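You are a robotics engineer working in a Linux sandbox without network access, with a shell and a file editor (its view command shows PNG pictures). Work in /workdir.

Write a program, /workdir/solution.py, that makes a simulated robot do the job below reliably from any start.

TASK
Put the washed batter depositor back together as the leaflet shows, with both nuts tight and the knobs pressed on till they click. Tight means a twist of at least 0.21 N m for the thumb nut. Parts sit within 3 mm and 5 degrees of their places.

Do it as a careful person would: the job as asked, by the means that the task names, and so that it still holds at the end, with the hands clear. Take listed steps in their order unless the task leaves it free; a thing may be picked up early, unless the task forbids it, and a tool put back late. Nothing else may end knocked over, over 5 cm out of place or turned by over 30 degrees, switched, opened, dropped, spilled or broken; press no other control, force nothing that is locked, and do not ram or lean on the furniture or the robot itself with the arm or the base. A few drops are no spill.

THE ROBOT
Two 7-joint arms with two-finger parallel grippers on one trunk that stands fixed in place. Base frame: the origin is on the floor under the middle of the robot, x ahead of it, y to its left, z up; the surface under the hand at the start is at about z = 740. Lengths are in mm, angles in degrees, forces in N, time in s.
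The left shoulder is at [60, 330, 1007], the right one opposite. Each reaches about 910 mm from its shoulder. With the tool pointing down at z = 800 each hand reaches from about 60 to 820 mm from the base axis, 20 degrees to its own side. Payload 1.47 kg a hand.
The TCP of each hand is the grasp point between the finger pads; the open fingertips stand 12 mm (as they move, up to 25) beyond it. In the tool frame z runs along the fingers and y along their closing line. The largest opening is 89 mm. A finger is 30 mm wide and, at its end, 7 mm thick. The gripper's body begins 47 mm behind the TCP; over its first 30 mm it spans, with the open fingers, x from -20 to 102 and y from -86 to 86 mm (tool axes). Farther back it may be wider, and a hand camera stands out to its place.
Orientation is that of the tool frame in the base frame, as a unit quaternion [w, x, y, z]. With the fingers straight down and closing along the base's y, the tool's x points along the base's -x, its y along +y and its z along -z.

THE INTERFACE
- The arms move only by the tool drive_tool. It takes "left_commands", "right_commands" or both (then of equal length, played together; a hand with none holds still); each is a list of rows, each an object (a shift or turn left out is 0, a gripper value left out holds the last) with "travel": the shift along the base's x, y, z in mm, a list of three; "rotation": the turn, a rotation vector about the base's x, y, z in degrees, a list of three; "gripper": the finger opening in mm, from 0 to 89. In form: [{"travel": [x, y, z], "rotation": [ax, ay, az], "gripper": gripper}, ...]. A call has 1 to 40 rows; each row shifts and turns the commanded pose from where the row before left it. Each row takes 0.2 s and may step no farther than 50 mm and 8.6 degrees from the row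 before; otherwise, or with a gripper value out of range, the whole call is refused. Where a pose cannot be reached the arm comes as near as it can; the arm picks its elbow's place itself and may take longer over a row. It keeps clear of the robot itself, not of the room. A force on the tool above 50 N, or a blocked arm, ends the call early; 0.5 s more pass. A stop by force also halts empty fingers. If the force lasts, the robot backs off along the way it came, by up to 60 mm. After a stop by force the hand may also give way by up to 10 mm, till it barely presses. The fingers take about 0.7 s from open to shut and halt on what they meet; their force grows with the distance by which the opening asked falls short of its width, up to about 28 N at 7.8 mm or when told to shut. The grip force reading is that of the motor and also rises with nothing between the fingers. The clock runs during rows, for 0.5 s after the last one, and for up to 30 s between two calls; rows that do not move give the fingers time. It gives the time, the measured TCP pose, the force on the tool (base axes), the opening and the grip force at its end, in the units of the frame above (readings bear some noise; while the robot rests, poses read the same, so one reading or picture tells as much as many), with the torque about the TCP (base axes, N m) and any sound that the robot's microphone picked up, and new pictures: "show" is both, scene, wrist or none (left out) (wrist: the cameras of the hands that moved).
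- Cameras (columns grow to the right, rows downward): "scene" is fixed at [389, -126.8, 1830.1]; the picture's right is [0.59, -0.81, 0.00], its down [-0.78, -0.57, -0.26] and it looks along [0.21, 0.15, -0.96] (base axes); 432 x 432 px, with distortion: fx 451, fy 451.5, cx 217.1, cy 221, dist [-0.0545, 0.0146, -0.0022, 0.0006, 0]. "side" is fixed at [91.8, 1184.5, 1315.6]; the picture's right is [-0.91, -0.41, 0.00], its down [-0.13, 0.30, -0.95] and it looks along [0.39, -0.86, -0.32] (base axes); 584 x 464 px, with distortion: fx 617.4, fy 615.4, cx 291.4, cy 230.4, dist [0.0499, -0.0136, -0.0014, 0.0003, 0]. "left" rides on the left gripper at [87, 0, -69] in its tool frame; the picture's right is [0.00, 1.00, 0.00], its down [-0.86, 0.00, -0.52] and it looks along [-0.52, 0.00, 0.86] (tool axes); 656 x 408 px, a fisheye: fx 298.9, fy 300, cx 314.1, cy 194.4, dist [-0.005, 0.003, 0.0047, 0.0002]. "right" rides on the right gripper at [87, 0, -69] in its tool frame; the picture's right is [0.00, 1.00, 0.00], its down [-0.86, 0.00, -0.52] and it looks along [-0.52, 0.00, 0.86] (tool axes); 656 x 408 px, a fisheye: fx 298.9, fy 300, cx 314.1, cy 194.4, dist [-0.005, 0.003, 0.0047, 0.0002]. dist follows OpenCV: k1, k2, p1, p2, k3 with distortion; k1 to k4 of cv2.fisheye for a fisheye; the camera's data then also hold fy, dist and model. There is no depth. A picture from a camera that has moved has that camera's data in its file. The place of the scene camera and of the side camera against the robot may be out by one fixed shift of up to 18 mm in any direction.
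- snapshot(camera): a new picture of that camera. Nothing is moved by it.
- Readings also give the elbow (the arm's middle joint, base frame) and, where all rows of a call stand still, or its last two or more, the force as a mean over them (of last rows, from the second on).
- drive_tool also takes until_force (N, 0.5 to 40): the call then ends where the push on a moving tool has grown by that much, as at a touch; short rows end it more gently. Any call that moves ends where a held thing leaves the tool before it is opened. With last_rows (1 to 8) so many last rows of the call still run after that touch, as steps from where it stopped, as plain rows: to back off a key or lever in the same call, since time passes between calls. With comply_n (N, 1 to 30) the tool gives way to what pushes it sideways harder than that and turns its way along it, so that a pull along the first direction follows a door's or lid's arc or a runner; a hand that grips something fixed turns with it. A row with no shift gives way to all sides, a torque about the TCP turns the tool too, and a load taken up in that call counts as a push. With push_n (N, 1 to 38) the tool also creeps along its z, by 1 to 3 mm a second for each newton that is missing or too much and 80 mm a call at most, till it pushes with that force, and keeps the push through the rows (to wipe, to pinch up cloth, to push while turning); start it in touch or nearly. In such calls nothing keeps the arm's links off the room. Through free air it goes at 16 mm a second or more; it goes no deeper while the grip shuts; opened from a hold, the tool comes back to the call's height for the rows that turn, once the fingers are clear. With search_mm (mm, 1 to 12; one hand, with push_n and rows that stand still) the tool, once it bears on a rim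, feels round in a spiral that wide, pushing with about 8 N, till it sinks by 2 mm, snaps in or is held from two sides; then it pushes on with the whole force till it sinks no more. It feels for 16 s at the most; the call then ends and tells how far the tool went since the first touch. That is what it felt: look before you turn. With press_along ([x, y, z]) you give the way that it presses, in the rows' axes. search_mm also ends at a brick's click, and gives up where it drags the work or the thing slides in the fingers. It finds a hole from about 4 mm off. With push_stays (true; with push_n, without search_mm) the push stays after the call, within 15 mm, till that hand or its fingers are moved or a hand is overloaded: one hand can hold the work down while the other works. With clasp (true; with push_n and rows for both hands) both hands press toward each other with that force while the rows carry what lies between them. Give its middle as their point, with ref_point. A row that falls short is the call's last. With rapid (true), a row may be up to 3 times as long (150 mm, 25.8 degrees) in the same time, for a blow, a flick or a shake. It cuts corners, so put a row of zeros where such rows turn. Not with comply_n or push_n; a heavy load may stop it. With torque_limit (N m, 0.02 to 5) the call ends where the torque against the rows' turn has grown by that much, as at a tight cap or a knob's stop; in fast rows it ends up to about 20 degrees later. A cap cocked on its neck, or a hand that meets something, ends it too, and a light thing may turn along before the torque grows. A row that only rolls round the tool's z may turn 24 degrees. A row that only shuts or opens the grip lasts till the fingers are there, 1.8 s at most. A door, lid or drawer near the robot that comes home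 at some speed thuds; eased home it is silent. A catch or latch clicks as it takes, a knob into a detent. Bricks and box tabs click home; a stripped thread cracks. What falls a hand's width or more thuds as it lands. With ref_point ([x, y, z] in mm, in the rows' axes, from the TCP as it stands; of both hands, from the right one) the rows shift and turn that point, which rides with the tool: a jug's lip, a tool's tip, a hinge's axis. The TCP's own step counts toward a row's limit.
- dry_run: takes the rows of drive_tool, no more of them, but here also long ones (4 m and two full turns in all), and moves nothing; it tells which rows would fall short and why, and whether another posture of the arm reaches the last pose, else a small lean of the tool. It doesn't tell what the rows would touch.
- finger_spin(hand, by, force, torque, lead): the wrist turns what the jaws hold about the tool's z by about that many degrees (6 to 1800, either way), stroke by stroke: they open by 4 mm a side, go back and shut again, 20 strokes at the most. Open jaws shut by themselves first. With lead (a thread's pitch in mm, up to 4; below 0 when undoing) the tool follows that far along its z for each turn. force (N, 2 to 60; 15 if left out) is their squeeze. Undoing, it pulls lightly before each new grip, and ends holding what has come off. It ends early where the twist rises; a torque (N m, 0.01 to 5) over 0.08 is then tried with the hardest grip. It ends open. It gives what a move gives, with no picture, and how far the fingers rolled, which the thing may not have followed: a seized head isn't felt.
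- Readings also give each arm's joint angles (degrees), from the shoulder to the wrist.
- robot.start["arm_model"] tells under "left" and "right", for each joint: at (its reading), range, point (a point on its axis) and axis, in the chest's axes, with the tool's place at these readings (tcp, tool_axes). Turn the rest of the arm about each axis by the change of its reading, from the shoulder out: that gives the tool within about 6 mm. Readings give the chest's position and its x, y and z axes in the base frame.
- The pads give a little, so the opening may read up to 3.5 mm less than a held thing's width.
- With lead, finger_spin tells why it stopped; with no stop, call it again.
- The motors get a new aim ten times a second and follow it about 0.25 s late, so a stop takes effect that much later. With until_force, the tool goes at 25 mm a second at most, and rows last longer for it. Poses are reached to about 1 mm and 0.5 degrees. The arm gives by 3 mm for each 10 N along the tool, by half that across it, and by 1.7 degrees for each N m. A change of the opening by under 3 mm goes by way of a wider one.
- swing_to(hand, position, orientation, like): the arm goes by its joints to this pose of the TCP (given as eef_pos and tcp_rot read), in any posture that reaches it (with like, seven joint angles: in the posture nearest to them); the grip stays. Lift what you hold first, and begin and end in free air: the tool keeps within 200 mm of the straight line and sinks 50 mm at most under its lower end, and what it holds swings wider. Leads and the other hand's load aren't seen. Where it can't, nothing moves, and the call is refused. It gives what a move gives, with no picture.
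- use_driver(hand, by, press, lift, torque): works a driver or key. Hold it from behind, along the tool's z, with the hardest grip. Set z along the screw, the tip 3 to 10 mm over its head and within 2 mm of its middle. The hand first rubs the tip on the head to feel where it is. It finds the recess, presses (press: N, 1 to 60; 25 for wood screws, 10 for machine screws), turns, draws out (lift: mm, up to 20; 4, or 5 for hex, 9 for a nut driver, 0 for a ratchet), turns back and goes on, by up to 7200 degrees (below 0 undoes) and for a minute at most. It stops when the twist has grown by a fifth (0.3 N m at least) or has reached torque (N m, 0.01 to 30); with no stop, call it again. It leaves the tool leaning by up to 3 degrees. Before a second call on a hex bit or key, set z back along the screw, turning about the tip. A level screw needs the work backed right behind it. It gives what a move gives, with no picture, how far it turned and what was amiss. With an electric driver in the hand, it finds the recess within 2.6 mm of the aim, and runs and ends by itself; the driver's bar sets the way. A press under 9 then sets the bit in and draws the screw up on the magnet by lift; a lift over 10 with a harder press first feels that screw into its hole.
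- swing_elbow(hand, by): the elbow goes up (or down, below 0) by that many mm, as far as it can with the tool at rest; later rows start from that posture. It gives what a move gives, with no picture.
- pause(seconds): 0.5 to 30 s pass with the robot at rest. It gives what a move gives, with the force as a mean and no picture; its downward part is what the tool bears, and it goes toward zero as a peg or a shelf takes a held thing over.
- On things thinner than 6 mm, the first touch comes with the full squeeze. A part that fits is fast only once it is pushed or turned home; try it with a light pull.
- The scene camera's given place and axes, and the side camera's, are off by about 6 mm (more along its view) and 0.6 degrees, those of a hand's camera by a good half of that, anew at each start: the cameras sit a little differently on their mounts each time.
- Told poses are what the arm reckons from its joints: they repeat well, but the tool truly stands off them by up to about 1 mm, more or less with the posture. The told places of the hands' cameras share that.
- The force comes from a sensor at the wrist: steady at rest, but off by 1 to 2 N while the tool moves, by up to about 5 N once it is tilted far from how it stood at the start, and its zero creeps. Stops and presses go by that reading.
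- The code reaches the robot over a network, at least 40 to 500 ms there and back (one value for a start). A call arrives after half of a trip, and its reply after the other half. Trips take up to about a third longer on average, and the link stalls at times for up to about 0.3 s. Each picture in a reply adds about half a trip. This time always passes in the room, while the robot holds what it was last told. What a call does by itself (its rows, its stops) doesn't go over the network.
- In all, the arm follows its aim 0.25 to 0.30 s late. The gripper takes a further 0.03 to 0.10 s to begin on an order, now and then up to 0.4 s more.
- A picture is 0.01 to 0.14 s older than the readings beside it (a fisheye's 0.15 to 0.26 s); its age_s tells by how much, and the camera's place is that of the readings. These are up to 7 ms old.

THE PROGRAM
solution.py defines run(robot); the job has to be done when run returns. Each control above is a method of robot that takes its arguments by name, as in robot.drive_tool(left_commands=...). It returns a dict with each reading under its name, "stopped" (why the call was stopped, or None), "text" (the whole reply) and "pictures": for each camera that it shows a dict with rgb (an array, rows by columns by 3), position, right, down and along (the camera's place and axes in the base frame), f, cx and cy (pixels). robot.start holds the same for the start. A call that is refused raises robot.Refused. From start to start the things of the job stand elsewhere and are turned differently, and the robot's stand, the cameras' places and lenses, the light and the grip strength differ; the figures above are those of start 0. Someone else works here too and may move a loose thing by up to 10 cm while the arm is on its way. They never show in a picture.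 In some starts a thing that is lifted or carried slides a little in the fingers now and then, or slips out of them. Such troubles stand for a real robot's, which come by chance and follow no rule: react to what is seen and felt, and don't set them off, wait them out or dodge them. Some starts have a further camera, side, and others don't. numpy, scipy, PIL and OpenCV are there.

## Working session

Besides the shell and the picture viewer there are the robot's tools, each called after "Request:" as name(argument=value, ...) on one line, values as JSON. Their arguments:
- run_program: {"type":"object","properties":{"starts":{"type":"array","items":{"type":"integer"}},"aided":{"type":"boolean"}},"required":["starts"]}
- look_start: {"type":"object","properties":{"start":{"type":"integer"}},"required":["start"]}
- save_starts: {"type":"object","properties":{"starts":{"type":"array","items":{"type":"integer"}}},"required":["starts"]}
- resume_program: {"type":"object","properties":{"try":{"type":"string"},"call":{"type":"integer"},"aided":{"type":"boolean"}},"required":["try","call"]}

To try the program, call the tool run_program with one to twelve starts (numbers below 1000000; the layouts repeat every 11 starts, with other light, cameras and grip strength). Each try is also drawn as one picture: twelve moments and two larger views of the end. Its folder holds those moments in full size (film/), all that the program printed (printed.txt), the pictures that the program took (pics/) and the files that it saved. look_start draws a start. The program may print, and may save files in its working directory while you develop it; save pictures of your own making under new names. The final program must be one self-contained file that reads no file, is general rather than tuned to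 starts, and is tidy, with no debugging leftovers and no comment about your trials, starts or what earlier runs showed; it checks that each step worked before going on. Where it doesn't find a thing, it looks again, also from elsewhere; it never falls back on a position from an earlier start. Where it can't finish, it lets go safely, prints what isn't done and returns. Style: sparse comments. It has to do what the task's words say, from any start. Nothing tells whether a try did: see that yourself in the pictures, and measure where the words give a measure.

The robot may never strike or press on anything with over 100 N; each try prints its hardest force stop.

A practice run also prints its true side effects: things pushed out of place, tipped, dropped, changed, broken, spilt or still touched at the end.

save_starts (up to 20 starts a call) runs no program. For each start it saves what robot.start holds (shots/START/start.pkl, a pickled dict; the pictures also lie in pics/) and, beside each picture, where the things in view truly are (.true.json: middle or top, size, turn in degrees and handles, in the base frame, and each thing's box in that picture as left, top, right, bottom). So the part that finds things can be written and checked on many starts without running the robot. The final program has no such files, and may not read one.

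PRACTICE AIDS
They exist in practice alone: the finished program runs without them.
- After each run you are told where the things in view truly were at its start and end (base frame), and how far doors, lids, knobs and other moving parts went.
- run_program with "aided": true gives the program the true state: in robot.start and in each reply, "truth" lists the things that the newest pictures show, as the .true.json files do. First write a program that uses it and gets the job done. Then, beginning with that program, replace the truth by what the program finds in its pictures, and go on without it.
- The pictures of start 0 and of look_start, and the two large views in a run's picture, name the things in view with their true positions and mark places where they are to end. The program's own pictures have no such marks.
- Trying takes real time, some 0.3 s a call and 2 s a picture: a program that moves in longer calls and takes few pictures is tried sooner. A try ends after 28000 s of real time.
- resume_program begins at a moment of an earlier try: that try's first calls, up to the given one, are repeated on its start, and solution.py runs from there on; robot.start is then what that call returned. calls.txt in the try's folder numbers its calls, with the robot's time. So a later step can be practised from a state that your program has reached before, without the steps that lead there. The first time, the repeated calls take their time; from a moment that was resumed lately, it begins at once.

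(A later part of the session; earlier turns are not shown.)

```bash
cd /workdir && cat src/g_job.py
```

```text
# ---------------------------------------------------------------- the job

NUT_LEAD = 1.25
NUT_TORQUES = (0.3, 0.28, 0.26, 0.26)  # the lower ones are for pads that slip short of the first


def squared(part, tool):
    """A part's pose in the tool frame once the pads have centred and squared it."""
    H = np.linalg.inv(tool) @ part.T
    grip, axis = apply(H, UP * part.spec.grip) * [1, 0, 1], unit(H[:3, 2] * [1, 0, 1])
    x = np.array([0, np.sign(H[1, 0]), 0.0]) if part.kind in FLAT else np.cross([0, -1.0, 0], axis)
    return pose(grip - axis * part.spec.grip, np.column_stack([x, np.cross(axis, x), axis]))


def apart(shape, A, B):
    return np.linalg.norm(apply(A, shape.all_points) - apply(B, shape.all_points), axis=1).max()


def in_hand(part, view, held, sideways):
    """Measures a held part's pose in the tool frame. Gives it and the share of its edges that agree."""
    y = view.tool[:3, 1]
    moves = np.array([np.r_[UP, 0, 0, 0], np.r_[0, 0, 0, y],
                      np.r_[sideways * np.cross(y, UP), 0, 0, 0], np.r_[0.3 * y, 0, 0, 0]])
    shape = ALL_ROUND.get(part.kind, part.shape.face) if part.fallen else part.shape.face
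    T, match = fit(shape, view.tool @ held, [view], moves, (3.5, 2, 1, 0.5), stiff=1.0)
    return np.linalg.inv(view.tool) @ T, match


class Job(Robot):
    # ---- choosing

    def choose(self, parts, slots, avoid=None, wanted=lambda plan: True, anyhow=False):
        """The cheapest plan that can be carried out for one of the parts, or None."""
        maps = {part: self.room.heights(part) for part in parts}
        options = [plan for part in parts for plan in plans(maps[part], self.arms, part, slots, anyhow)]

        def rank(plan):
            return plan.cost + 0.8 * leftover(options, plan, slots) - 2 * (plan.part.at[0] > self.room.frame[0, 3])

        for plan in sorted(filter(wanted, options), key=rank)[:30]:
            arm, part, grip, heights = plan.arm, plan.part, plan.grip, maps[plan.part]
            if plan.slot is None:
                plan = plan._replace(place=self.parking(arm, part, grip, heights, slots, avoid), avoid=avoid)
            if plan.place is None:
                continue
            points = self.outline(grip.width, part, np.linalg.inv(grip.tool))
            fetch = arm.sweep([arm.tool, raised(plan.pick, LIFT), plan.pick], 60)
            carry = route(arm, heights, raised(plan.pick, 30), raised(plan.place, part.spec.entry + 18), points, True)
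            if carry and arm.can(fetch + carry[::2] + [plan.place]):
                log('plan', plan.part.kind, plan.part.at, round(lean_of(plan.part.T)), arm.side, plan.cost, np.array(tool_angles(plan.pick)), plan.opening, plan.slot, np.array(tool_angles(plan.place)), plan.grip.lean, plan.place[:2, 3] if plan.slot is None else '')
                return plan
        return None if anyhow else self.choose(parts, slots, avoid, wanted, True)

    def parking(self, arm, part, grip, heights, slots=(), avoid=None):
        """A tool pose that sets a part down on the mat, in reach of an arm that also reaches the slots."""
        def reached(other, at):
            return strain(other, pose(at) @ BEARINGS @ pose(turn=tool_axes(0, 0)), LIFT).min() < 1.5

        def free(T):
            return heights[under(apply(T, part.shape.all_points), 12)].max() < TABLE + 1

        space, level = Space(heights), arm.frame[2, 3]
        takers = [a for a in self.arms if any(reached(a, seat_of(a, part.kind, s)[:3, 3]) for s in slots)] or self.arms
        for spot in self.free_spots((520, 0), heights):
            useless = not part.fallen and np.linalg.norm((spot - part.at)[:2]) < 30
            if useless or avoid is not None and np.linalg.norm((spot - avoid)[:2]) < 130:
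                continue
            T = pose(spot) @ part.shape.resting(level, grip.lean)
            if free(T) and any(reached(a, spot + UP * level) for a in takers):
                cost, place = placing(space, arm, part.kind, grip, T, False)
                if cost < 4 and free(place @ np.linalg.inv(grip.tool)):
                    return place
        return None

    def make_room(self, part):
        """A plan that moves a neighbour away from a part that can't be taken, or None."""
        def ease(gone):
            heights = self.room.heights(part, [p for p in self.room.parts if p not in gone])
            return min([plan.cost for plan in plans(heights, self.arms, part, part.spec.slots)], default=999)

        near = [p for p in self.room.loose() if p is not part and (p.kind not in FLAT or p.relays) and p.misses < 4]
        near = [p for p in near if part.distance(p) < 110 + part.shape.radius + p.shape.radius]
        near.sort(key=part.distance)
        now = ease([])
        for gone in [[p] for p in near] + [near]:
            if gone and ease(gone) < now - 2:
                plan = self.choose(gone, (), part.at)
                if plan:
                    return plan
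        return None

    def way_to(self, parts, slots):
        """A plan for one of the parts; failing that after a closer look, one that makes room for it."""
        plan = self.choose(parts, slots)
        for part in parts:
            if plan is None:
                views = [view for side in (-45, 45) for view in self.look_down(part.at + [0, side, 0])]
                self.room.notice(views, zone_round(part.at, 160))
                for same in filter(part.clashes, self.room.loose(part.kind)):
                    plan = plan or self.choose([same], slots) or self.make_room(same)
                    same.misses += 2 * (plan is None)
        return plan

    def walled_in(self):
        """A plan that brings forward a part that the growing depositor would make hard to take, or None."""
        order = list(SPECS)
        for part in self.room.loose():
            x, y, _ = apply(np.linalg.inv(self.room.frame), part.at)
            if part.kind in FLAT + ('nozzle',) or part.misses + part.relays > 5 or x < -130 or abs(y) > 240:
                continue
            before = order[:order.index(part.kind)]
            then = [Part(k, seat_of(self.arms[0], k, s), slot=s) for k in before for s in SPECS[k].slots]
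            then += [Part(part.kind, seat_of(self.arms[0], part.kind, s), slot=s) for s in part.spec.slots[1:]]
            then += [p for p in self.room.loose() if p.kind not in before]
            options = plans(self.room.heights(part, then), self.arms, part, part.spec.slots)
            later = min([plan.cost for plan in options], default=99)
            plan = self.way_to([part], ()) if later > 40 else self.choose([part], ()) if later > 11 else None
            if plan and plan.cost < later - 3:
                log('  walled in', later)
                return plan
        return None

    # ---- taking

    def sight(self, arm, part, views):
        """Measures a loose part's pose. Gives it and the share of its edges that agree."""
        views = [self.room.suited(view, part.kind) if part.fallen else view for view in views]
        T, lowest = part.T, part.points[:, 2].min() - arm.frame[2, 3]
        for level in (0, REST_TOP):
            if abs(lowest - level) < 2.5:
                T = raised(T, level - lowest)
        T, match = part.locate(T, views, part.moves, (6, 3, 1.5, 0.7), 0.1 if part.fallen else 0.02)
        across = unit(np.cross(UP + [0.01, 0, 0], T[:3, 2]))
        turns = np.eye(3) if part.kind in FLAT else [across, np.cross(across, T[:3, 2])]
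        moves = np.vstack([np.eye(6)[:3], np.hstack([np.zeros_like(turns), turns])])
        free, better = part.locate(T, views, moves, (5, 3, 1.5, 0.7), 0.3)
        log('  sight', len(views), T[:3, 3], match, 'free', free[:3, 3], lean_of(free), better)
        if len(views) > 1 and better > match + (0.03 if part.fallen else 0.2):
            return free, better
        return T, max(match, better - 0.1)

    def approach(self, plan):
        """Looks at the part from above. Gives the view and the part as it is now known."""
        arm, part = plan.arm, plan.part
        self.travel(arm, raised(plan.pick, LIFT), plan.opening)
        view = self.look(arm)
        self.room.notice([view], zone_round(part.at, 160))
        same = [p for p in self.room.loose(part.kind) if p.clashes(part)]
        if same:
            guesses = [same[0]]
            if part.kind == 'nozzle':  # lying, it has much the same outline however it is turned
                others = self.room.spot(view, part.kind, arm.frame[2, 3], zone_round(part.at, 30))
                guesses += filter(same[0].clashes, [part] + others)
            T, match = max((self.sight(arm, guess, [view]) for guess in guesses), key=lambda f: f[1])
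            if match > 0.45:
                same[0].T, same[0].score = T, 1 + match
                return view, same[0]
            same[0].misses, same[0].score = same[0].misses + 1 + (match < 0.3), 1.0
        raise Trouble('it is not where it was')

    def take(self, plan, slots):
        arm = plan.arm
        first, part = self.approach(plan)
        part.misses += 1
        rivals = self.room.loose(part.kind) if slots else [part]
        plan = self.choose(rivals, slots, plan.avoid, lambda p: (p.arm, p.part) == (arm, part))
        if plan is None:
            raise Trouble('there is no room for the fingers')
        tips = apply(plan.pick, block((-15, 15), [0], [fingertip(plan.opening)]))[:, 2].min()
        hover = part.points[:, 2].max() + 12 - tips
        changed = apart(part.shape, plan.pick, raised(arm.tool, -LIFT)) > 10
        self.travel(arm, raised(plan.pick, LIFT if changed else hover), plan.opening)
        arm.glide(raised(plan.pick, hover))
        pick, second = plan.pick, arm.look()
        if part.kind in FASTENERS and part.kind in self.room.toppled:
            T, match = part.examine([second, first])
            if match > 0.4 and abs(lean_of(T) - lean_of(part.T)) > 60:
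                part.T, part.score = T, 2.0
                raise Trouble('it lies another way up')
        part.tried += (pick,)
        T, match = self.sight(arm, part, [first, second])
        if match > 0.45 and part.locate(T, [second], SLIDE, (1,), 0.02)[1] > 0.35:
            moved = T @ np.linalg.inv(part.T)
            pick = moved @ pick if part.fallen or part.kind in FLAT else pose(apply(moved, part.at) - part.at) @ pick
            part.T = T
        elif part.gone(second) or not Space(self.room.heights(part)).blind(pick[None], part.at)[0]:
            raise Trouble('it has moved')
        arm.settle(raised(pick, hover), 0.7)
        if arm.shift(-UP * (hover - 3.5), 5, until_force=5):
            raise Trouble('the fingers met something')
        if part.kind == 'ring':
            arm.shift(-UP * 12, 1.2, until_force=2.5)
        else:
            arm.settle(pick, 0.7)
        squeeze = 3 if part.kind == 'ring' else 12 if part.fallen else 9
        arm.grip(0 if plan.grip.askew and part.fallen else plan.grip.width - squeeze)
        log('  grip', part.kind, arm.width, arm.reading('grasp_force'), (arm.tool - pick)[:3, 3])
        if not arm.opening + 1.3 < arm.width < plan.grip.width + 2.5:
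            raise Trouble('the grip missed')
        view = arm.look()
        held = np.linalg.inv(view.tool) @ part.T if plan.grip.askew else squared(part, view.tool)
        seen, match = in_hand(part, view, held, 1.0)
        log('  in hand', apply(seen, part.shape.middle) - apply(held, part.shape.middle), turn_of(seen[:3, :3] @ held[:3, :3].T)[1], match)
        if match > 0.6 and apart(part.shape, seen, held) > 3:
            held = seen
        self.load = Load(part, plan.grip, held, seen, arm.width)
        self.room.vacate(part)
        for slot in slots if part.kind in FASTENERS and not part.fallen else ():
            if np.linalg.norm((seat_of(arm, part.kind, slot) - part.T)[:2, 3]) < 4:
                return plan._replace(slot=slot, place=None)
        if arm.rise(30, 8, until_force=15):
            raise Trouble('it is stuck')
        part.misses, part.tried = part.misses - 1, ()
        return plan

    def check_load(self, arm):
        """Makes sure that the part is still held, and follows it if it has slid in the fingers."""
        part, _, held, before, width = self.load
        view = arm.look()
        if arm.width < arm.opening + 1:
            raise Trouble('it slipped from the fingers')
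        narrow, down = arm.width < width - 5, -view.tool[2, :3]
        slides = [(by, *in_hand(part, view, pose(down * by) @ before, 0.3)) for by in np.arange(0, 17, 4) + 16 * narrow]
        _, seen, match = max(slides, key=lambda slide: slide[2] - 0.006 * slide[0])
        log('  in hand', apply(seen, part.shape.middle) - apply(before, part.shape.middle), turn_of(seen[:3, :3] @ before[:3, :3].T)[1], match)
        if narrow or match > 0.48 and apart(part.shape, seen, before) > 2.5:
            log('  SLID')
            self.load = self.load._replace(held=seen @ np.linalg.inv(before) @ held, seen=seen, width=arm.width)
        if narrow:
            arm.grip(arm.width - 9)
            raise Trouble('it has slid too far')

    # ---- setting down and fitting

    def release(self, arm, T, slot):
        part = self.load.part
        self.load, part.T, part.slot, part.score = None, T, slot, 1.3
        arm.grip(max(arm.width, part.spec.width) + 7)
        arm.rise(45)

    def set_down(self, arm, place):
        part = self.load.part
        self.travel(arm, raised(place, 30))
        self.check_load(arm)
        gap = apply(arm.tool @ self.load.held, part.shape.all_points)[:, 2].min() - arm.frame[2, 3]
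        if not arm.shift(-UP * max(gap - 7, 0), 4, until_force=4):
            arm.shift(-UP * 22, 1.3, until_force=3)
        T = arm.tool @ self.load.held
        if lean_of(T) < 25:
            T = pose((*T[:2, 3], arm.frame[2, 3]), spin(UP * yaw_of(T)))
        part.relays += 1
        self.release(arm, T, None)
        self.room.notice([self.look(arm)], zone_round(part.at, 120))

    def lower(self, arm, goal, force=6.0):
        """Lowers the load to its place, feeling for it if need be. Tells whether it got there."""
        arm.shift(-UP * max((arm.tool - goal)[2, 3] + 6, 2), 1.5, until_force=force)
        log('  lowered', (arm.tool - goal)[:3, 3], arm.reading('wrist_force'))
        if (arm.tool - goal)[2, 3] > 2.5:
            arm.drive([{}], push_n=10, search_mm=4, press_along=[0, 0, -1])
            log('  searched', (arm.tool - goal)[:3, 3], arm.reading('wrist_force'))
        return (arm.tool - goal)[2, 3] < 2.5

    def drop_in(self, arm, goal):
        """The ring is let go at the rim of the nozzle's cup, where the fingers can't follow."""
        arm.shift(-UP * 10, 1.2, until_force=3)
        log('  lowered', (arm.tool - goal)[:3, 3], arm.reading('wrist_force'))
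        return True

    def press_on(self, arm, goal):
        arm.clicked = False
        arm.shift(-UP * ((arm.tool - goal)[2, 3] + 7), 1.5, until_force=6)
        log('  lowered', (arm.tool - goal)[:3, 3], arm.reading('wrist_force'))
        if not arm.clicked and (arm.tool - goal)[2, 3] > 8:
            arm.drive([{}], push_n=10, search_mm=4, press_along=[0, 0, -1])
        for force in (12, 20):
            if not arm.clicked and (arm.tool - goal)[2, 3] < 8:
                arm.shift(-UP * 15, 1.0, until_force=force)
                log('  pressed', (arm.tool - goal)[:3, 3], arm.reading('wrist_force'))
        return arm.clicked or (arm.tool - goal)[2, 3] < 1

    def screw_on(self, arm, goal):
        """Starts the thread with a half turn, tries it with a pull, and goes on if it holds."""
        if not self.lower(arm, raised(goal, 8), 4):
            return False
        arm.turn(np.clip(150 + arm.roll, 15, 180), 15, push_n=4, press_along=[0, 0, -1], torque_limit=NUT_TORQUES[-1])
        low = arm.tool[2, 3]
        log('  turned', (arm.tool - goal)[:3, 3], arm.reading('torque'))
        arm.shift(UP * 7, 0.7, until_force=7)
        log('  pulled', (arm.tool - goal)[:3, 3], arm.reading('wrist_force'))
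        if arm.tool[2, 3] > low + 2.5:
            return False
        arm.drive([{}], push_n=1, press_along=[0, 0, -1])
        seat = goal @ self.load.held
        try:
            return self.tighten(arm, np.r_[seat[:2, 3], goal[2, 3]])
        except Trouble:
            self.release(arm, seat, None)
            raise

    def tighten(self, arm, at):
        """Spins a nut down, and turns it with the hardest grip till the twist reaches the torque."""
        over = arm.drawn_in(arm.facing(at))
        for torque in NUT_TORQUES:
            for _ in range(4):
                if arm.order(self.robot.finger_spin, hand=arm.side, by=1800, lead=NUT_LEAD, torque=0.07):
                    break
            arm.grip(self.load.width + 14)
            arm.glide(over)
            arm.settle(over, 0.6)
            arm.grip(0)
            stopped = arm.turn(80, 2, torque_limit=torque)
            log('  twisted', torque, arm.roll, arm.reading('torque'), stopped)
            if stopped and 'torque' in stopped:
                return True
        raise Trouble('the nut did not tighten')

    def fit_in(self, plan):
        """Brings the load to its slot and makes it fast. A plan with no place has it on the slot already."""
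        arm, part = plan.arm, plan.part
        seat = seat_of(arm, part.kind, plan.slot)
        planned = (arm.tool if plan.place is None else plan.place) @ self.load.held
        if part.kind in FLAT:
            seat = seat if seat[:3, 0] @ planned[:3, 0] > 0 else seat @ HALF_TURN
        else:
            seat = pose(seat[:3, 3], spin(UP * yaw_of(planned)))
        way = {'ring': self.drop_in, 'nut': self.screw_on, 'knob': self.press_on}.get(part.kind, self.lower)
        for attempt in range(3):
            if attempt or plan.place is not None:
                self.travel(arm, raised(seat @ np.linalg.inv(self.load.held), part.spec.entry + 18))
                self.check_load(arm)
                start = arm.drawn_in(raised(seat @ np.linalg.inv(self.load.held), part.spec.entry + 4))
                arm.glide(start)
                arm.settle(start)
            goal = seat @ np.linalg.inv(self.load.held)
            if way(arm, goal):
                self.release(arm, seat, plan.slot)
                return self.confirm(part, [arm.look()])
            if arm.rise(part.spec.entry + 18 - (arm.tool - goal)[2, 3], 4, until_force=25):
                raise Trouble('it is stuck')
        raise Trouble('it does not go into its place')

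    def confirm(self, part, views, within=2.5):
        """Looks whether a part sits at its seat, and takes it off the list if it does not."""
        def home(views):
            T = self.room.in_slot(part.kind, part.T, views) if views else None
            return T is not None and abs((T - part.T)[2, 3]) < within

        if not home(views) and not home(self.look_down(part.at)):
            self.room.parts.remove(part)
            self.room.toppled.add(part.kind)
            raise Trouble('it does not sit in its place')

    def review(self):
        """The barrels stand loose till the plate is on, so they are looked at again after a mishap among them."""
        barrels = [p for p in self.room.parts if p.kind == 'barrel' and p.slot is not None]
        views = self.look_down(self.room.frame[:3, 3]) if barrels else []
        for part in barrels:
            self.confirm(part, views, 4.5)
        self.shaken = False

    # ---- the whole

    def let_go(self):
        """Gets the hand free and empty. Gives the part that it has lost, if it has lost one."""
        arm, load = self.busy, self.load
        self.last = self.robot.pause(seconds=2)
        if load and arm.opening + 1 < arm.width < load.grip.width + 2.5:
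            arm.rise(25, 6, until_force=20)
            place = self.parking(arm, load.part, load.grip, self.room.heights(load.part))
            if place is not None:
                return self.set_down(arm, place)
            arm.shift(-UP * 200, 5, until_force=4)
        if load:
            self.load = None
            self.room.parts.remove(load.part)
            self.room.toppled.add(load.part.kind)
        if arm.width < 80:
            arm.grip(arm.width + 8)
        arm.rise(np.clip(TABLE + 160 - arm.tool[2, 3], 10, 90), until_force=15)
        return load and load.part

    def recover(self, kind):
        """Frees the hand after trouble, and looks at what is there now."""
        arm, where = self.busy, self.busy.tool[:3, 3]
        if np.linalg.norm((where - self.room.frame[:3, 3])[:2]) < 300 and self.room.open_slots('plate'):
            self.shaken = True
        lost = self.let_go()
        self.room.notice([self.look(arm)], zone_round(arm.tool[:3, 3], 200))
        self.seek(lost.kind if lost else kind, where)

    def advance(self, kind):
        """Does the next thing toward fitting a part of this kind."""
        if self.load:
            return self.recover(kind)
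        room, slots = self.room, self.room.open_slots(kind)
        atop = [p for p in room.loose('plate') if p.points[:, 2].max() > TABLE + SHELF and p.misses < 4]
        if self.shaken and room.open_slots('plate') and not atop:
            return self.review()
        if all(p.misses > 1 for p in room.loose(kind)):
            self.seek(kind, room.frame[:3, 3] + [120, 0, 0])
            if room.open_slots(kind) != slots:
                return
        plan = self.way_to(atop, ()) if atop else self.walled_in() if len(slots) == len(SPECS[kind].slots) else None
        plan = plan or self.way_to(room.loose(kind), slots)
        if plan is None:
            raise Trouble('it was not found, or there is no way to take it')
        plan = self.take(plan, slots if plan.part.kind == kind and not atop else ())
        if plan.slot is None:
            self.set_down(plan.arm, plan.place)
        else:
            self.fit_in(plan)

    def assemble(self):
        for kind in SPECS:
            if self.room.missing(kind):
                self.seek(kind, self.room.frame[:3, 3] + [120, 0, 0])
        tries = dict.fromkeys(SPECS, 0)
        while kind := next((kind for kind in SPECS if self.room.open_slots(kind)), None):
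            tries[kind] += 1
            if tries[kind] > 20 + 4 * len(SPECS[kind].slots) or self.vain_searches > 6:
                raise Trouble(f'a {kind} could not be fitted')
            checkpoint(self, kind)
            try:
                self.advance(kind)
            except Trouble as trouble:
                log('TROUBLE', trouble)
                print(f'A {kind} is not fitted yet: {trouble}.')
                self.persist(lambda: self.recover(kind))

    def persist(self, action):
        """Tries something with the busy arm till it goes through without trouble, three times at most."""
        for _ in range(3 if self.busy else 0):
            try:
                return action()
            except Trouble as trouble:
                log('TROUBLE again', trouble)
                print(f'The hand is not clear yet: {trouble}.')

    def withdraw(self):
        if self.load or self.busy.tool[2, 3] < TABLE + 150:
            self.let_go()
        self.park()

    def left_undone(self):
        counts = {kind: len(self.room.open_slots(kind) if self.room else spec.slots) for kind, spec in SPECS.items()}
        return ', '.join(f'{count} x {kind}' for kind, count in counts.items() if count)
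```

```bash
cd /workdir && cat src/b_vision.py; cat w37.py off.py
```

```text
# ---------------------------------------------------------------- seeing

def ramp(value, low, high):
    return np.clip((value - low) / (high - low), 0, 1)


def sample(image, uv, how=cv2.INTER_LINEAR):
    flat = np.float32(uv).reshape(-1, 1, 2)
    out = [cv2.remap(image, flat[i:i + 30000], None, how) for i in range(0, len(flat), 30000)]
    return np.concatenate(out).reshape(uv.shape[:-1] + image.shape[2:])


class View:
    """One picture of a hand's camera, with its colours sorted."""

    def __init__(self, picture, width, fix=np.eye(4)):
        u, _, vt = np.linalg.svd(np.column_stack([picture[k] for k in ('right', 'down', 'along')]))
        self.told = pose(picture['position'], u @ vt)
        self.tool = self.told @ np.linalg.inv(CAMERA_MOUNT)
        self.focal = np.array([picture['f'], picture.get('fy', picture['f'])])
        self.centre = np.array([picture['cx'], picture['cy']])
        self.dist, self.width, self.plain = picture['dist'], width, None
        self.mount(fix)
        self.sort_colours(picture['rgb'])
        self.mask_hand()

    def mount(self, fix):
        self.camera = self.told @ fix
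        self.eye = self.camera[:3, 3]

    def project(self, points):
        q = (points - self.eye) @ self.camera[:3, :3]
        r = np.hypot(q[..., 0], q[..., 1]) + 1e-9
        t = np.minimum(np.arctan2(r, q[..., 2]), 1.5)
        k, t2 = self.dist, t * t
        bent = t * (1 + t2 * (k[0] + t2 * (k[1] + t2 * (k[2] + t2 * k[3]))))
        return q[..., :2] * (bent / r)[..., None] * self.focal + self.centre

    def rays(self):
        """The directions, near enough, in which every second pixel looks."""
        q = (np.dstack(np.indices(self.clear.shape)[::-1, ::2, ::2]) + 0.5 - self.centre) / self.focal
        t = np.linalg.norm(q, axis=2, keepdims=True)
        return np.dstack([unit(q) * np.sin(t), np.cos(t)]) @ self.camera[:3, :3].T

    def pixel(self, point):
        """The size in mm of a pixel at this point."""
        return np.linalg.norm(point - self.eye) / self.focal[0]

    def sort_colours(self, rgb):
        image = cv2.GaussianBlur(np.float32(rgb), (0, 0), 0.7)
        few = image[::4, ::4].reshape(-1, 3)
        blue = few[(few[:, 2] > 1.25 * few[:, 0]) & (few[:, 2] > 1.08 * few[:, 1]) & (few[:, 2] > 25)]
        mat = np.median(blue, 0) if len(blue) > 200 else np.array([80.0, 105.0, 135.0])
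        self.image = np.float32(image / mat * [0.6, 0.78, 1.0])
        r, g, b = np.moveaxis(self.image + 0.02, 2, 0)
        red = ramp(1 - g / r, 0.3, 0.5) * ramp(1 - b / r, 0.2, 0.4) * ramp(r, 0.2, 0.3)
        yellow = ramp(1 - b / g, 0.3, 0.5) * ramp(r / g, 0.9, 1.05) * (1 - red) * ramp(r, 0.15, 0.25)
        teal = ramp(1 - r / g, 0.3, 0.48) * ramp(g / b, 0.78, 0.88) * ramp(g, 0.08, 0.13)
        grey = ramp(r / b, 0.7, 0.9) * (1 - red) * (1 - yellow)
        maps = dict(red=red, yellow=yellow, teal=teal, white=grey * ramp(r, 0.55, 0.9), metal=grey * ramp(r, 0.5, 0.75),
                    dark=ramp(r, 0.5, 0.3) * ramp(r / b, 0.65, 0.85) * (1 - red),
                    mat=ramp(r / b, 0.86, 0.76) * ramp(g / b, 0.95, 0.88) * (1 - teal) * ramp(b, 0.2, 0.3))
        self.maps = {name: np.uint8(share * 255) for name, share in maps.items()}

    def mask_hand(self):
        rows, cols = np.indices(self.image.shape[:2])
        clear = np.uint8(np.hypot(cols - self.centre[0], rows - self.centre[1]) < 1.04 * self.focal[0])
        clear[:3], clear[-3:] = 0, 0
        fingers, body = gripper_boxes(self.width)
        for box in fingers + body[:1]:
            outline = cv2.convexHull(np.int32(self.project(apply(self.tool, skin(box, 12)))))
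            cv2.fillConvexPoly(clear, outline, 0)
        self.clear = cv2.erode(clear, np.ones((5, 5), np.uint8))

    def shows(self, points):
        return sample(self.clear, self.project(points)) > 0

    def has(self, colour, points):
        uv = self.project(points)
        return sample(self.maps[colour], uv) / 255 * sample(self.clear, uv)

    def edges(self, points, normals, reach, colour=None):
        """Pixels and normals of the points, how far out the nearest edges lie, and which were found."""
        uv = self.project(points)
        along = unit(self.project(points + 0.1 * np.cross(normals, unit(points - self.eye))) - uv)
        n = np.column_stack([along[:, 1], -along[:, 0]])
        n *= np.sign(((self.project(points + 0.1 * normals) - uv) * n).sum(1))[:, None]
        s = np.arange(-np.ceil(reach) - 2, np.ceil(reach) + 2.1, 0.5)
        at = (uv[:, None, None] + s[:, None, None] * n[:, None, None]
              + np.arange(-1, 2)[:, None] * along[:, None, None])
        profile = sample(self.image, at, cv2.INTER_CUBIC).mean(2)
        change = np.linalg.norm(profile[:, 5:-3] - profile[:, 3:-5], axis=2)
        if colour:
            share = sample(self.maps[colour], at).mean(2) / 255
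            change = np.sqrt(change) * np.maximum(share[:, 1:-7] - share[:, 7:-1], 0)
        peak = np.ones(change.shape, bool)
        peak[:, 1:] &= change[:, 1:] >= change[:, :-1]
        peak[:, :-1] &= change[:, :-1] >= change[:, 1:]
        k = np.argmax(change * peak * np.exp(-0.5 * (s[4:-4] / reach) ** 2), axis=1)
        each = np.arange(len(k))
        window = profile[each[:, None], k[:, None] + np.arange(9)]
        step = window[:, 0] - window[:, -1]
        mix = ((window - window[:, -1:]) * step[:, None]).sum(2) / ((step ** 2).sum(1)[:, None] + 1e-9)
        off = s[k] + 0.5 * (np.clip(mix, 0, 1).sum(1) - 0.5)
        found = (change[each, k] > (0.08 if colour else 0.04)) & (np.linalg.norm(step, axis=1) > 0.08)
        return uv, n, off, found


SLIDE = np.eye(6)[:2]
SLIDE_AND_TURN = np.eye(6)[[0, 1, 5]]
FREE = np.eye(6)[:5]


def fit(shape, T, views, moves=SLIDE, reaches=(4, 2, 1, 0.7), stiff=0.02):
    """Moves the pose till the outline lies on the pictures' edges. Gives it and the share that does."""
    total, match = np.zeros(len(moves)), 0.0
    for reach in reaches:
        middle = apply(T, shape.middle)
        rows, offs, seen = [], [], 0
        for view in views:
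            points, normals = shape.outline(T, view.eye, 90 + int(shape.radius))
            shown = view.shows(points)
            seen += max(shown.sum(), 0.5 * len(points))
            if shown.sum() < 8:
                continue
            points, normals, size = points[shown], normals[shown], view.pixel(middle)
            uv, n, off, found = view.edges(points, normals, max(1.5, reach / size), shape.colour)
            speed = moves[:, None, :3] + np.cross(np.radians(moves[:, None, 3:]), points - middle)
            slope = ((view.project(points + 0.05 * speed) - uv) * n).sum(2).T / 0.05
            scale = max(0.6, reach / size / 3)
            rows.append(slope[found] / scale)
            offs.append(off[found] / scale)
        if not rows:
            return T, 0.0
        A, off, x = np.vstack(rows), np.concatenate(offs), np.zeros(len(moves))
        for _ in range(5):
            # blur makes a coloured thing look a little smaller
            b = off - (np.clip(np.median(off - A @ x), -1.7, 0) if shape.colour and len(off) else 0)
            w = 1 / (1 + (b - A @ x) ** 2)
            x = np.linalg.solve((A.T * w) @ A + np.eye(len(x)) * stiff, (A.T * w) @ b - stiff * total)
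        total += x
        twist = x @ moves
        T = pose(middle + twist[:3], spin(twist[3:])) @ pose(-middle) @ T
        match = (abs(b - A @ x) < 1.3).sum() / seen
    return T, match


def search(view, shape, rest, zone, least=0.4):
    """Places where the shape, lying as in the pose rest, shows in its colour: (score, pose), best first."""
    hits, tile = [], 60.0
    ticks = np.arange(-tile / 2, tile / 2, 2.5 if shape.radius < 50 else 4.0)
    grid = block(ticks, ticks, [0.0])
    probes = apply(rest, shape.middle + 0.8 * (shape.points[::7] - shape.middle))
    tiles = block(np.arange(zone[0], zone[1], tile) + tile / 2, np.arange(zone[2], zone[3], tile) + tile / 2, [0.0])
    coarse = block(ticks[1::4], ticks[1::4], [0.0])
    worth = view.has(shape.colour, tiles[:, None, None] + coarse[:, None] + probes).mean(2).max(1) > 0.25
    for centre in tiles[worth]:
        size = view.pixel(centre + rest[:3, 3])
        if size > 0.09 * shape.radius + 0.7:
            continue
        points, normals = shape.outline(pose(centre) @ rest, view.eye, 36 + int(shape.radius / 3))
        margin = max(1.8 + shape.radius / 60, 1.4 * size)
        inner, outer = points - margin * normals, points + margin * normals
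        near = grid[view.has(shape.colour, grid[:, None] + inner[::5]).mean(1) > 0.75 * least]
        if len(near):
            weight = np.exp(8 * (normals @ normals.T - 1)).sum(1) ** -0.7
            shown = view.shows(near[:, None] + inner) & view.shows(near[:, None] + outer)
            edge = view.has(shape.colour, near[:, None] + inner) * (1 - view.has(shape.colour, near[:, None] + outer))
            score = (edge * shown) @ weight / np.maximum(shown @ weight, 0.7 * weight.sum())
            hits += [(s, centre + p) for s, p in zip(score, near) if s > least]
    best = []
    for s, p in sorted(hits, key=lambda hit: -hit[0]):
        if all(np.linalg.norm(p - q) > 15 for _, q in best):
            best.append((s, p))
    return [(s, pose(p) @ rest) for s, p in best]


def shaded_like(kind, view, uv):
    """Which pixels have the shade of the pale plate or of the dark bar."""
    return (sample(view.maps['mat'], uv) < 128) & ((sample(view.image, uv)[..., 0] < 0.62) == (kind == 'bar'))


def search_flat(view, kind, level, barred):
    """Likely poses of a flat part that lies at this level, from the edges in a straightened picture."""
    def total(maps, points):
        cells = np.rint(points[:, :2] / 2).astype(int) + 80
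        return sum(m[i:i + len(ticks), j:j + len(ticks)] for m, (i, j) in zip(maps, cells))

    shape, ticks = SHAPES[kind], np.arange(-330, 330, 2.0)
    plane = block(ticks, ticks, [0.0]).reshape(len(ticks), -1, 3) + [*view.eye[:2], level + shape.height]
    uv = view.project(plane)
    top = cv2.GaussianBlur(sample(view.image, uv), (0, 0), 0.8)
    usable = cv2.erode(sample(view.clear, uv) * ~barred(plane), np.ones((5, 5), np.uint8))
    gx, gy = np.gradient(top, axis=(0, 1))
    slopes = [np.linalg.norm(gx * np.cos(a) + gy * np.sin(a), axis=2) for a in np.arange(12) * np.pi / 12]
    edges = [np.uint16(40 * ramp(slopes[k] - 2 * slopes[k - 6], 0.004, 0.025)) * usable for k in range(12)]
    edges = [np.pad(cv2.dilate(edge, np.ones((2, 2))), 80) for edge in edges]
    body, hits = np.pad(np.uint8(shaded_like(kind, view, uv) | (usable == 0)), 80), []
    for yaw in range(0, 180, 3):
        T = pose(turn=spin(UP * yaw))
        points, normals = shape.face.outline(T, UP * 1e4, 70)
        ways = np.rint(np.arctan2(normals[:, 1], normals[:, 0]) * 12 / np.pi).astype(int) % 12
        inside = apply(T, BARE[kind])
        score = total([edges[k] for k in ways], points) * (total([body] * len(inside), inside) > 0.6 * len(inside))
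        k = np.unravel_index(score.argmax(), score.shape)
        hits.append((score[k] / 40 / len(points), pose(plane[k] - UP * shape.height) @ T))
    best = []
    for score, T in sorted(hits, key=lambda hit: -hit[0]):
        if score > 0.3 and all(np.linalg.norm((T - other)[:3, 3]) > 12 for other in best):
            best.append(T)
    return best[:4]


def mount_fix(x):
    return pose(x[:3], spin(x[3:6]))


def camera_shift(finger_views):
    """A first guess of the camera's place on the hand, from where the dark fingers show."""
    shifts = block(np.arange(-7.5, 7.6, 0.75), np.arange(-7.5, 7.6, 0.75), np.arange(-18, 18.1, 1.0))
    score = np.zeros(len(shifts))
    for view in finger_views:
        view.mount(np.eye(4))
        points, normals = finger_edges(view.width)
        points, normals = apply(view.tool, points[::2]), normals[::2] @ view.tool[:3, :3].T
        moved = points - (shifts @ view.told[:3, :3].T)[:, None]
        inner, outer = (sample(view.maps['mat'], view.project(moved + d * normals)) / 255 for d in (-0.8, 0.8))
        score += (outer * (1 - inner)).sum(1)
    return shifts[np.argmax(score)]


def calibrate(frame, frame_views, finger_views):
    """How the camera sits on the hand and where the frame stands for this arm, and the share of edges that agree."""
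    def placed(x):
        return pose(frame[:3, 3] + x[7:10], spin(UP * x[10]) @ frame[:3, :3])

    def sightings(x, reach, finger_reach):
        found = []
        for view in finger_views:
            view.mount(mount_fix(x))
            points, normals = finger_edges(view.width)
            points, normals = apply(view.tool, points), normals @ view.tool[:3, :3].T
            uv, n, off, ok = view.edges(points, normals, finger_reach)
            found.append((view, None, points[ok], (uv + off[:, None] * n)[ok], n[ok]))
        for i, view in enumerate(frame_views if reach else ()):
            view.mount(mount_fix(x))
            T = pose(x[11 + 3 * i:14 + 3 * i]) @ placed(x)
            points, normals = FRAME_EDGES.outline(T, view.eye, 420)
            uv, n, off, ok = view.edges(points, normals, reach)
            local = apply(np.linalg.inv(T), points)
            ok &= view.shows(points) & (np.hypot(local[:, 0], abs(local[:, 1]) - STUD) > 9)
            found.append((view, i, local[ok], (uv + off[:, None] * n)[ok], n[ok]))
        return found

    def errors(x, found):
        out, fix, T = [], mount_fix(x), placed(x)
        for view, i, points, uv, n in found:
            view.mount(fix)
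            points = points if i is None else apply(T, points) + x[11 + 3 * i:14 + 3 * i]
            out.append(((view.project(points) - uv) * n).sum(1) + (x[6] if i is None else 0))
        return np.concatenate(out)

    x = np.zeros(11 + 3 * len(frame_views))
    x[:3] = camera_shift(finger_views)
    for reach, finger_reach in ((0, 4), (10, 4), (6, 4), (4, 3), (3, 3), (2, 2), (2, 2)):
        found, soft = sightings(x, reach, finger_reach), max(0.4, (reach or finger_reach) / 5)
        prior = np.r_[[0.02] * 3, [0.2 if reach else 100] * 3, 2, 0.01, 0.01, 5, 0.01, [3] * (len(x) - 11)]

        e, step = errors(x, found), np.zeros(len(x))
        A = np.column_stack([(errors(x + d, found) - e) / 0.01 for d in np.eye(len(x)) * 0.01])
        for _ in range(12):
            w = 1 / (1 + ((e + A @ step) / soft) ** 2)
            step = -np.linalg.solve((A.T * w) @ A + np.diag(prior ** 2), (A.T * w) @ e + prior ** 2 * x)
        x = x + step
    agree = np.mean(abs(errors(x, found)) < 0.7)
    for view in frame_views + finger_views:
        view.mount(mount_fix(x))
        view.mask_hand()
    return mount_fix(x), placed(x), agree
from off import *
import lib
np.set_printoptions(precision=1,suppress=True,linewidth=200)
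def pic(run,n):
    f=glob.glob(f'runs/{run}/pics/{n}_*.png')[0]; d=json.load(open(f[:-3]+'json')); d['rgb']=cv2.imread(f)[...,::-1].copy(); return d,f.split('_')[-1][:-4]
def show(p): return f'[{p.at} lean {lean_of(p.T):.0f} brg {np.degrees(np.arctan2(p.T[1,2],p.T[0,2])):.0f} s {p.score:.2f} m{p.misses}]'
if __name__=='__main__':
    run='032_start119'; ns=sorted(int(f.split('_')[-1][:-4]) for f in glob.glob(f'runs/{run}/state_*.pkl')); print(ns[:6])
    job=restore(Replay(run,ns[0]),run,ns[0])
    print([show(p) for p in job.room.loose('nozzle')], [t for t in truth(9) if t['name']=='nozzle'][0])
    for n,w in ((173,57),(178,57),(182,65),(187,57),(191,57),(196,65),(200,89),(202,89),(209,89),(212,89),(215,89),(289,57),(293,65),(298,89),(301,89),(382,57),(473,57),(477,57)):
        d,side=pic('031_start119',n); arm=job.arms[side=='left']; v=View(d,w,arm.fix)
        job.room.notice([v],zone_round((525,83),160))
        for p in job.room.loose('nozzle'):
            if np.linalg.norm(p.at[:2]-(525,83))<40:
                T,m=job.sight(arm,p,[v]); print(n,show(p),'sight',show(Part('nozzle',T,m)))
from u1 import *
import types,json
from w1 import truth
G=globals()
exec(open('dev.py').read().split('def restore')[1].split('def run(')[0].join(['def restore','']),G); _pk=pickle
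NAMES={'nozzle':'nozzle','seal ring':'ring','barrel':'barrel','piston':'piston','knob':'knob','clamp plate':'plate','push bar':'bar'}
class Fake:
    class Refused(Exception): pass
    def __init__(s,start): s.start=start
def load(run,n=None):
    ns=sorted(int(f.split('_')[-1][:-4]) for f in glob.glob(f'runs/{run}/state_*.pkl')); n=ns[0] if n is None else n
    R=records(run); n0=int(open(f'runs/{run}/log.txt').readline().split()[0]); n0=n0 if n0>5 else 0
    job=restore(Fake(dict(R[n-n0][2],**{k:v for k,v in R[0][2].items() if k in('arm_model',)})),run,n)
    job.room.__dict__.setdefault('rails',np.zeros(CELLS,bool))
    return job
def compare(job,s):
    left=list(job.room.loose()); out=[]
    for t in truth(s):
        k=NAMES[t['name']]; c=np.array(t['centre'])
        m=[p for p in left if p.kind==k and np.linalg.norm((p.at-c)[:2])<14]
        if not m: out.append(f'MISSING {k} {c} tilt {t["tilt"]}'); continue
        left.remove(m[0]); e=np.linalg.norm((m[0].at-c)[:2])
        if e>3.5 or abs(lean_of(m[0].T)-t['tilt'])>8 or m[0].score<1.3: out.append(f'{k} e={e:.1f} lean {lean_of(m[0].T):.0f}/{t["tilt"]} s={m[0].score:.2f}')
    out+=[f'+{p.kind} {p.at.round()[:2]} {lean_of(p.T):.0f} {p.score:.2f}' for p in left]
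    return '; '.join(out)
class Replay:
    class Refused(Exception): pass
    def __init__(s,run,n):
        s.R=records(run); s.n=n; s.start=dict(s.R[n][2],arm_model=s.R[0][2]['arm_model'])
    def __getattr__(s,name):
        def call(**kw):
            s.n+=1; nm,k,r=s.R[s.n]
            if nm!=name or ('show' in kw)!=('show' in k): raise SystemExit(f'diverged at {s.n}')
            if isinstance(r,str): raise s.Refused(r)
            return decoded(r)
        return call
def before(run,call): return max(n for n in (int(f.split('_')[-1][:-4]) for f in glob.glob(f'runs/{run}/state_*.pkl')) if n<call)
def replay(run,call):
    n=before(run,call); return restore(Replay(run,n),run,n)
```

```bash
cd /workdir && grep -l "examine" *.py | grep -v final | grep -v solution; for f in $(grep -l "examine" w*.py); do echo "== $f"; cat $f; done | head -120; cat dev.py | head -80
```

```text
w16.py
w22.py
== w16.py
from off import *
def examine(kind,at,level,views):
    out=[]; sh=SHAPES[kind]; form=ALL_ROUND[kind]
    for lean in (0,)+SPECS[kind].leans:
        best=(0,None)
        for b in range(0,360,30 if 0<lean<180 else 360):
            rest=sh.resting(level,lean,b); ray=at-views[0].eye
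            p=at+ray*(apply(rest,sh.middle)[2]-at[2])/ray[2]
            T,m=fit(form,pose(p*[1,1,0])@rest,views,SLIDE_AND_TURN if 0<lean<180 else SLIDE,(4,2,1,.7),0.05)
            best=max(best,(m,T),key=lambda x:x[0])
        out.append(best)
    return out
if __name__=='__main__':
  for run,kind,at,calls in (('021_start41','nut',(490.5,-70.3,749),(519,525,530,533,539,543,546,552,558)),('021_start41','nut',(521.6,-44.5,749),(498,502,505)),('021_start43','nut',(555.5,-51.6,749),(411,417,420,423,426)),('021_start43','nut',(559.2,120.6,749),(381,386,506,513)),('021_start43','knob',(501,-269,750),range(0,400)),('021_start41','knob',(738,-116,750),range(0,300))):
    job=load(run); fix={a.side:a.fix for a in job.arms}; at=np.array(at,float); k=0
    for v in views(run,None,fix):
        if v.call in calls and v.shows(circle(18,750,*at[:2])).all() and v.pixel(at)<1.5 and k<9:
            t=time.time(); o=examine(kind,at,job.room.frame[2,3],[v]); k+=1
            print(run[-2:],kind,v.call,'px %.2f ang %d'%(v.pixel(at),np.degrees(np.arccos(unit(v.eye-at)[2]))),np.array([m for m,_ in o]),round(time.time()-t,1))
== w22.py
from off import *
run='022_start52'; job=load(run,649); fx={a.side:a.fix for a in job.arms}; R=records(run)
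def V(n,side='right'): r=decoded(R[n][2]); return View(r['pictures'][side],r[side+'_width'],fx[side])
p=job.room.loose('nut')[0]; print(p.at)
for ns in ([649],[652],[654],[652,654]):
    views=[V(n) for n in ns]; ray=p.at-views[0].eye; out=[]
    for lean in (0,180):
        rest=p.shape.resting(740,lean,0); at=p.at+ray*(apply(rest,p.shape.middle)-p.at)[2]/ray[2]
        T,m=fit(ALL_ROUND['nut'],pose(at*[1,1,0])@rest,views,SLIDE,stiff=.05); out.append((lean,T[:3,3].round(1),round(m,2)))
    T,m=p.examine(views); print(ns,round(views[0].pixel(p.at),2),out,'examine',lean_of(T),m)


# ---- dev harness
import pickle as _pk, sys as _sys, traceback as _tb, time as _tm
class _Rec:
    def __init__(s, robot):
        s.r, s.start, s.Refused, s.n, s.f = robot, robot.start, robot.Refused, 0, open('rec.pkl', 'wb')
        s.keep('start', {}, robot.start)
    def keep(s, name, kw, r):
        if isinstance(r, dict):
            r = dict(r); r['pictures'] = {c: dict(p, rgb=cv2.imencode('.png', p['rgb'], [cv2.IMWRITE_PNG_COMPRESSION, 1])[1]) for c, p in (r.get('pictures') or {}).items()}
        _pk.dump((name, kw, r), s.f); s.f.flush()
    job, fate = None, (None, 0)
    def inject(s, kw):
        job = s.job
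        if job and job.last['clock'] > CAP: raise SystemExit
        if not (DROPS and job and job.load and len(kw) == 1): return False
        rows = list(kw.values())[0]
        if len(rows) < 8: return False
        key = (id(job.load.part), job.load.part.T.tobytes())
        if s.fate[0] != key:
            rng = np.random.default_rng(int(abs(job.load.part.T[:3, 3].sum()) * 1000))
            drops = job.load.part.__dict__.get('drops', 0)
            p = DROPS.get(job.load.part.kind, 0) * (s.count.get(job.load.part.kind, 0) < 1) * (not job.load.part.fallen)
            s.fate = (key, int(rng.uniform(0.1, 1) * len(rows)) if rng.random() < p else -1)
        k = s.fate[1]
        if k < 0: return False
        s.fate = (key, -1); s.count[job.load.part.kind] = s.count.get(job.load.part.kind, 0) + 1
        arm = job.busy; rows[:] = (rows + [{}] * 4)[:k + 3] + [{}, dict(gripper=arm.opening)]; rows[:] = rows[:40]; k = len(rows) - 5
        rows[k] = dict(rows[k], gripper=min(arm.width + 12, 89)); rows[-1] = dict(gripper=arm.opening)
        log('DROP', job.load.part.kind, k)
        return True
    count = {}
    def __getattr__(s, name):
        def call(**kw):
            s.n += 1
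            fake = name == 'drive_tool' and s.inject(kw)
            try:
                r = getattr(s.r, name)(**kw)
                if fake: r = dict(r, stopped='INJECTED: the held thing left the tool')
            except s.Refused as e:
                s.keep(name, kw, str(e)); log('REFUSED', name, e); raise
            s.keep(name, kw, r)
            h = kw.get('hand') or ('left' if 'left_commands' in kw else 'right')
            if h + '_eef_pos' in r:
                rows = kw.get(h + '_commands') or []
                extra = [l for l in r['text'].split('\n') if l and not l.startswith(('left', 'right', 'chest', 'clock'))]
                o = {k: v for k, v in kw.items() if not k.endswith('commands') and k not in ('hand', 'position', 'orientation', 'like')}
                log('   ', name[:5], h[0], len(rows), o or '', r[h + '_eef_pos'], 'F', r[h + '_wrist_force'], 'w', r[h + '_width'], r[h + '_grasp_force'], 'E', int(r[h + '_elbow'][1]), r['stopped'] or '', extra or '')
            return r
        return call
_LOG = [None, None]
def log(*a):
    if _LOG[0] is None: _LOG[0] = open('log.txt', 'w')
    with np.printoptions(precision=2, suppress=True, linewidth=200):
        print(_LOG[1].n if _LOG[1] else 0, *[round(float(x), 2) if isinstance(x, (float, np.floating)) else x for x in a], file=_LOG[0]); _LOG[0].flush()
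def recorded(robot):
    _LOG[1] = _Rec(robot); return _LOG[1]

_STOP = [None]
def _dump(o):
    d = dict(o.__dict__)
    for k in ('robot', 'last'): d.pop(k, None)
    return d
def checkpoint(job, kind):
    import types
    arms = [{k: v for k, v in a.__dict__.items() if k not in ('robot', 'job')} for a in job.arms]
    room = {k: v for k, v in job.room.__dict__.items() if k not in ('voxels', 'parts')}
    parts = [{k: v for k, v in p.__dict__.items() if k not in ('shape', 'spec')} for p in job.room.parts]
    rest = {k: v for k, v in job.__dict__.items() if k not in ('robot', 'last', 'arms', 'room', 'views', 'load', 'busy')}
    views = [dict(w.__dict__, plain=None, image=np.uint8(np.clip(w.image * 80, 0, 255))) for w in job.views]
    import gzip
    n = _LOG[1].n
    _pk.dump((arms, room, parts, rest, job.arms.index(job.busy) if job.busy else None, job.robot.start['arm_model']), gzip.open('state_%d.pkl' % n, 'wb', 1))
    if not _STOP[0] or _STOP[0] != [id(w) for w in job.views]:
        _STOP[0] = [id(w) for w in job.views]; _pk.dump(views, gzip.open('views_%d.pkl' % n, 'wb', 1))
    log('CHECKPOINT', kind, len(job.room.open_slots(kind)), job.last['clock'])
    if UNTIL == kind: raise SystemExit
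def restore(robot, run, n):
    import gzip, glob
```

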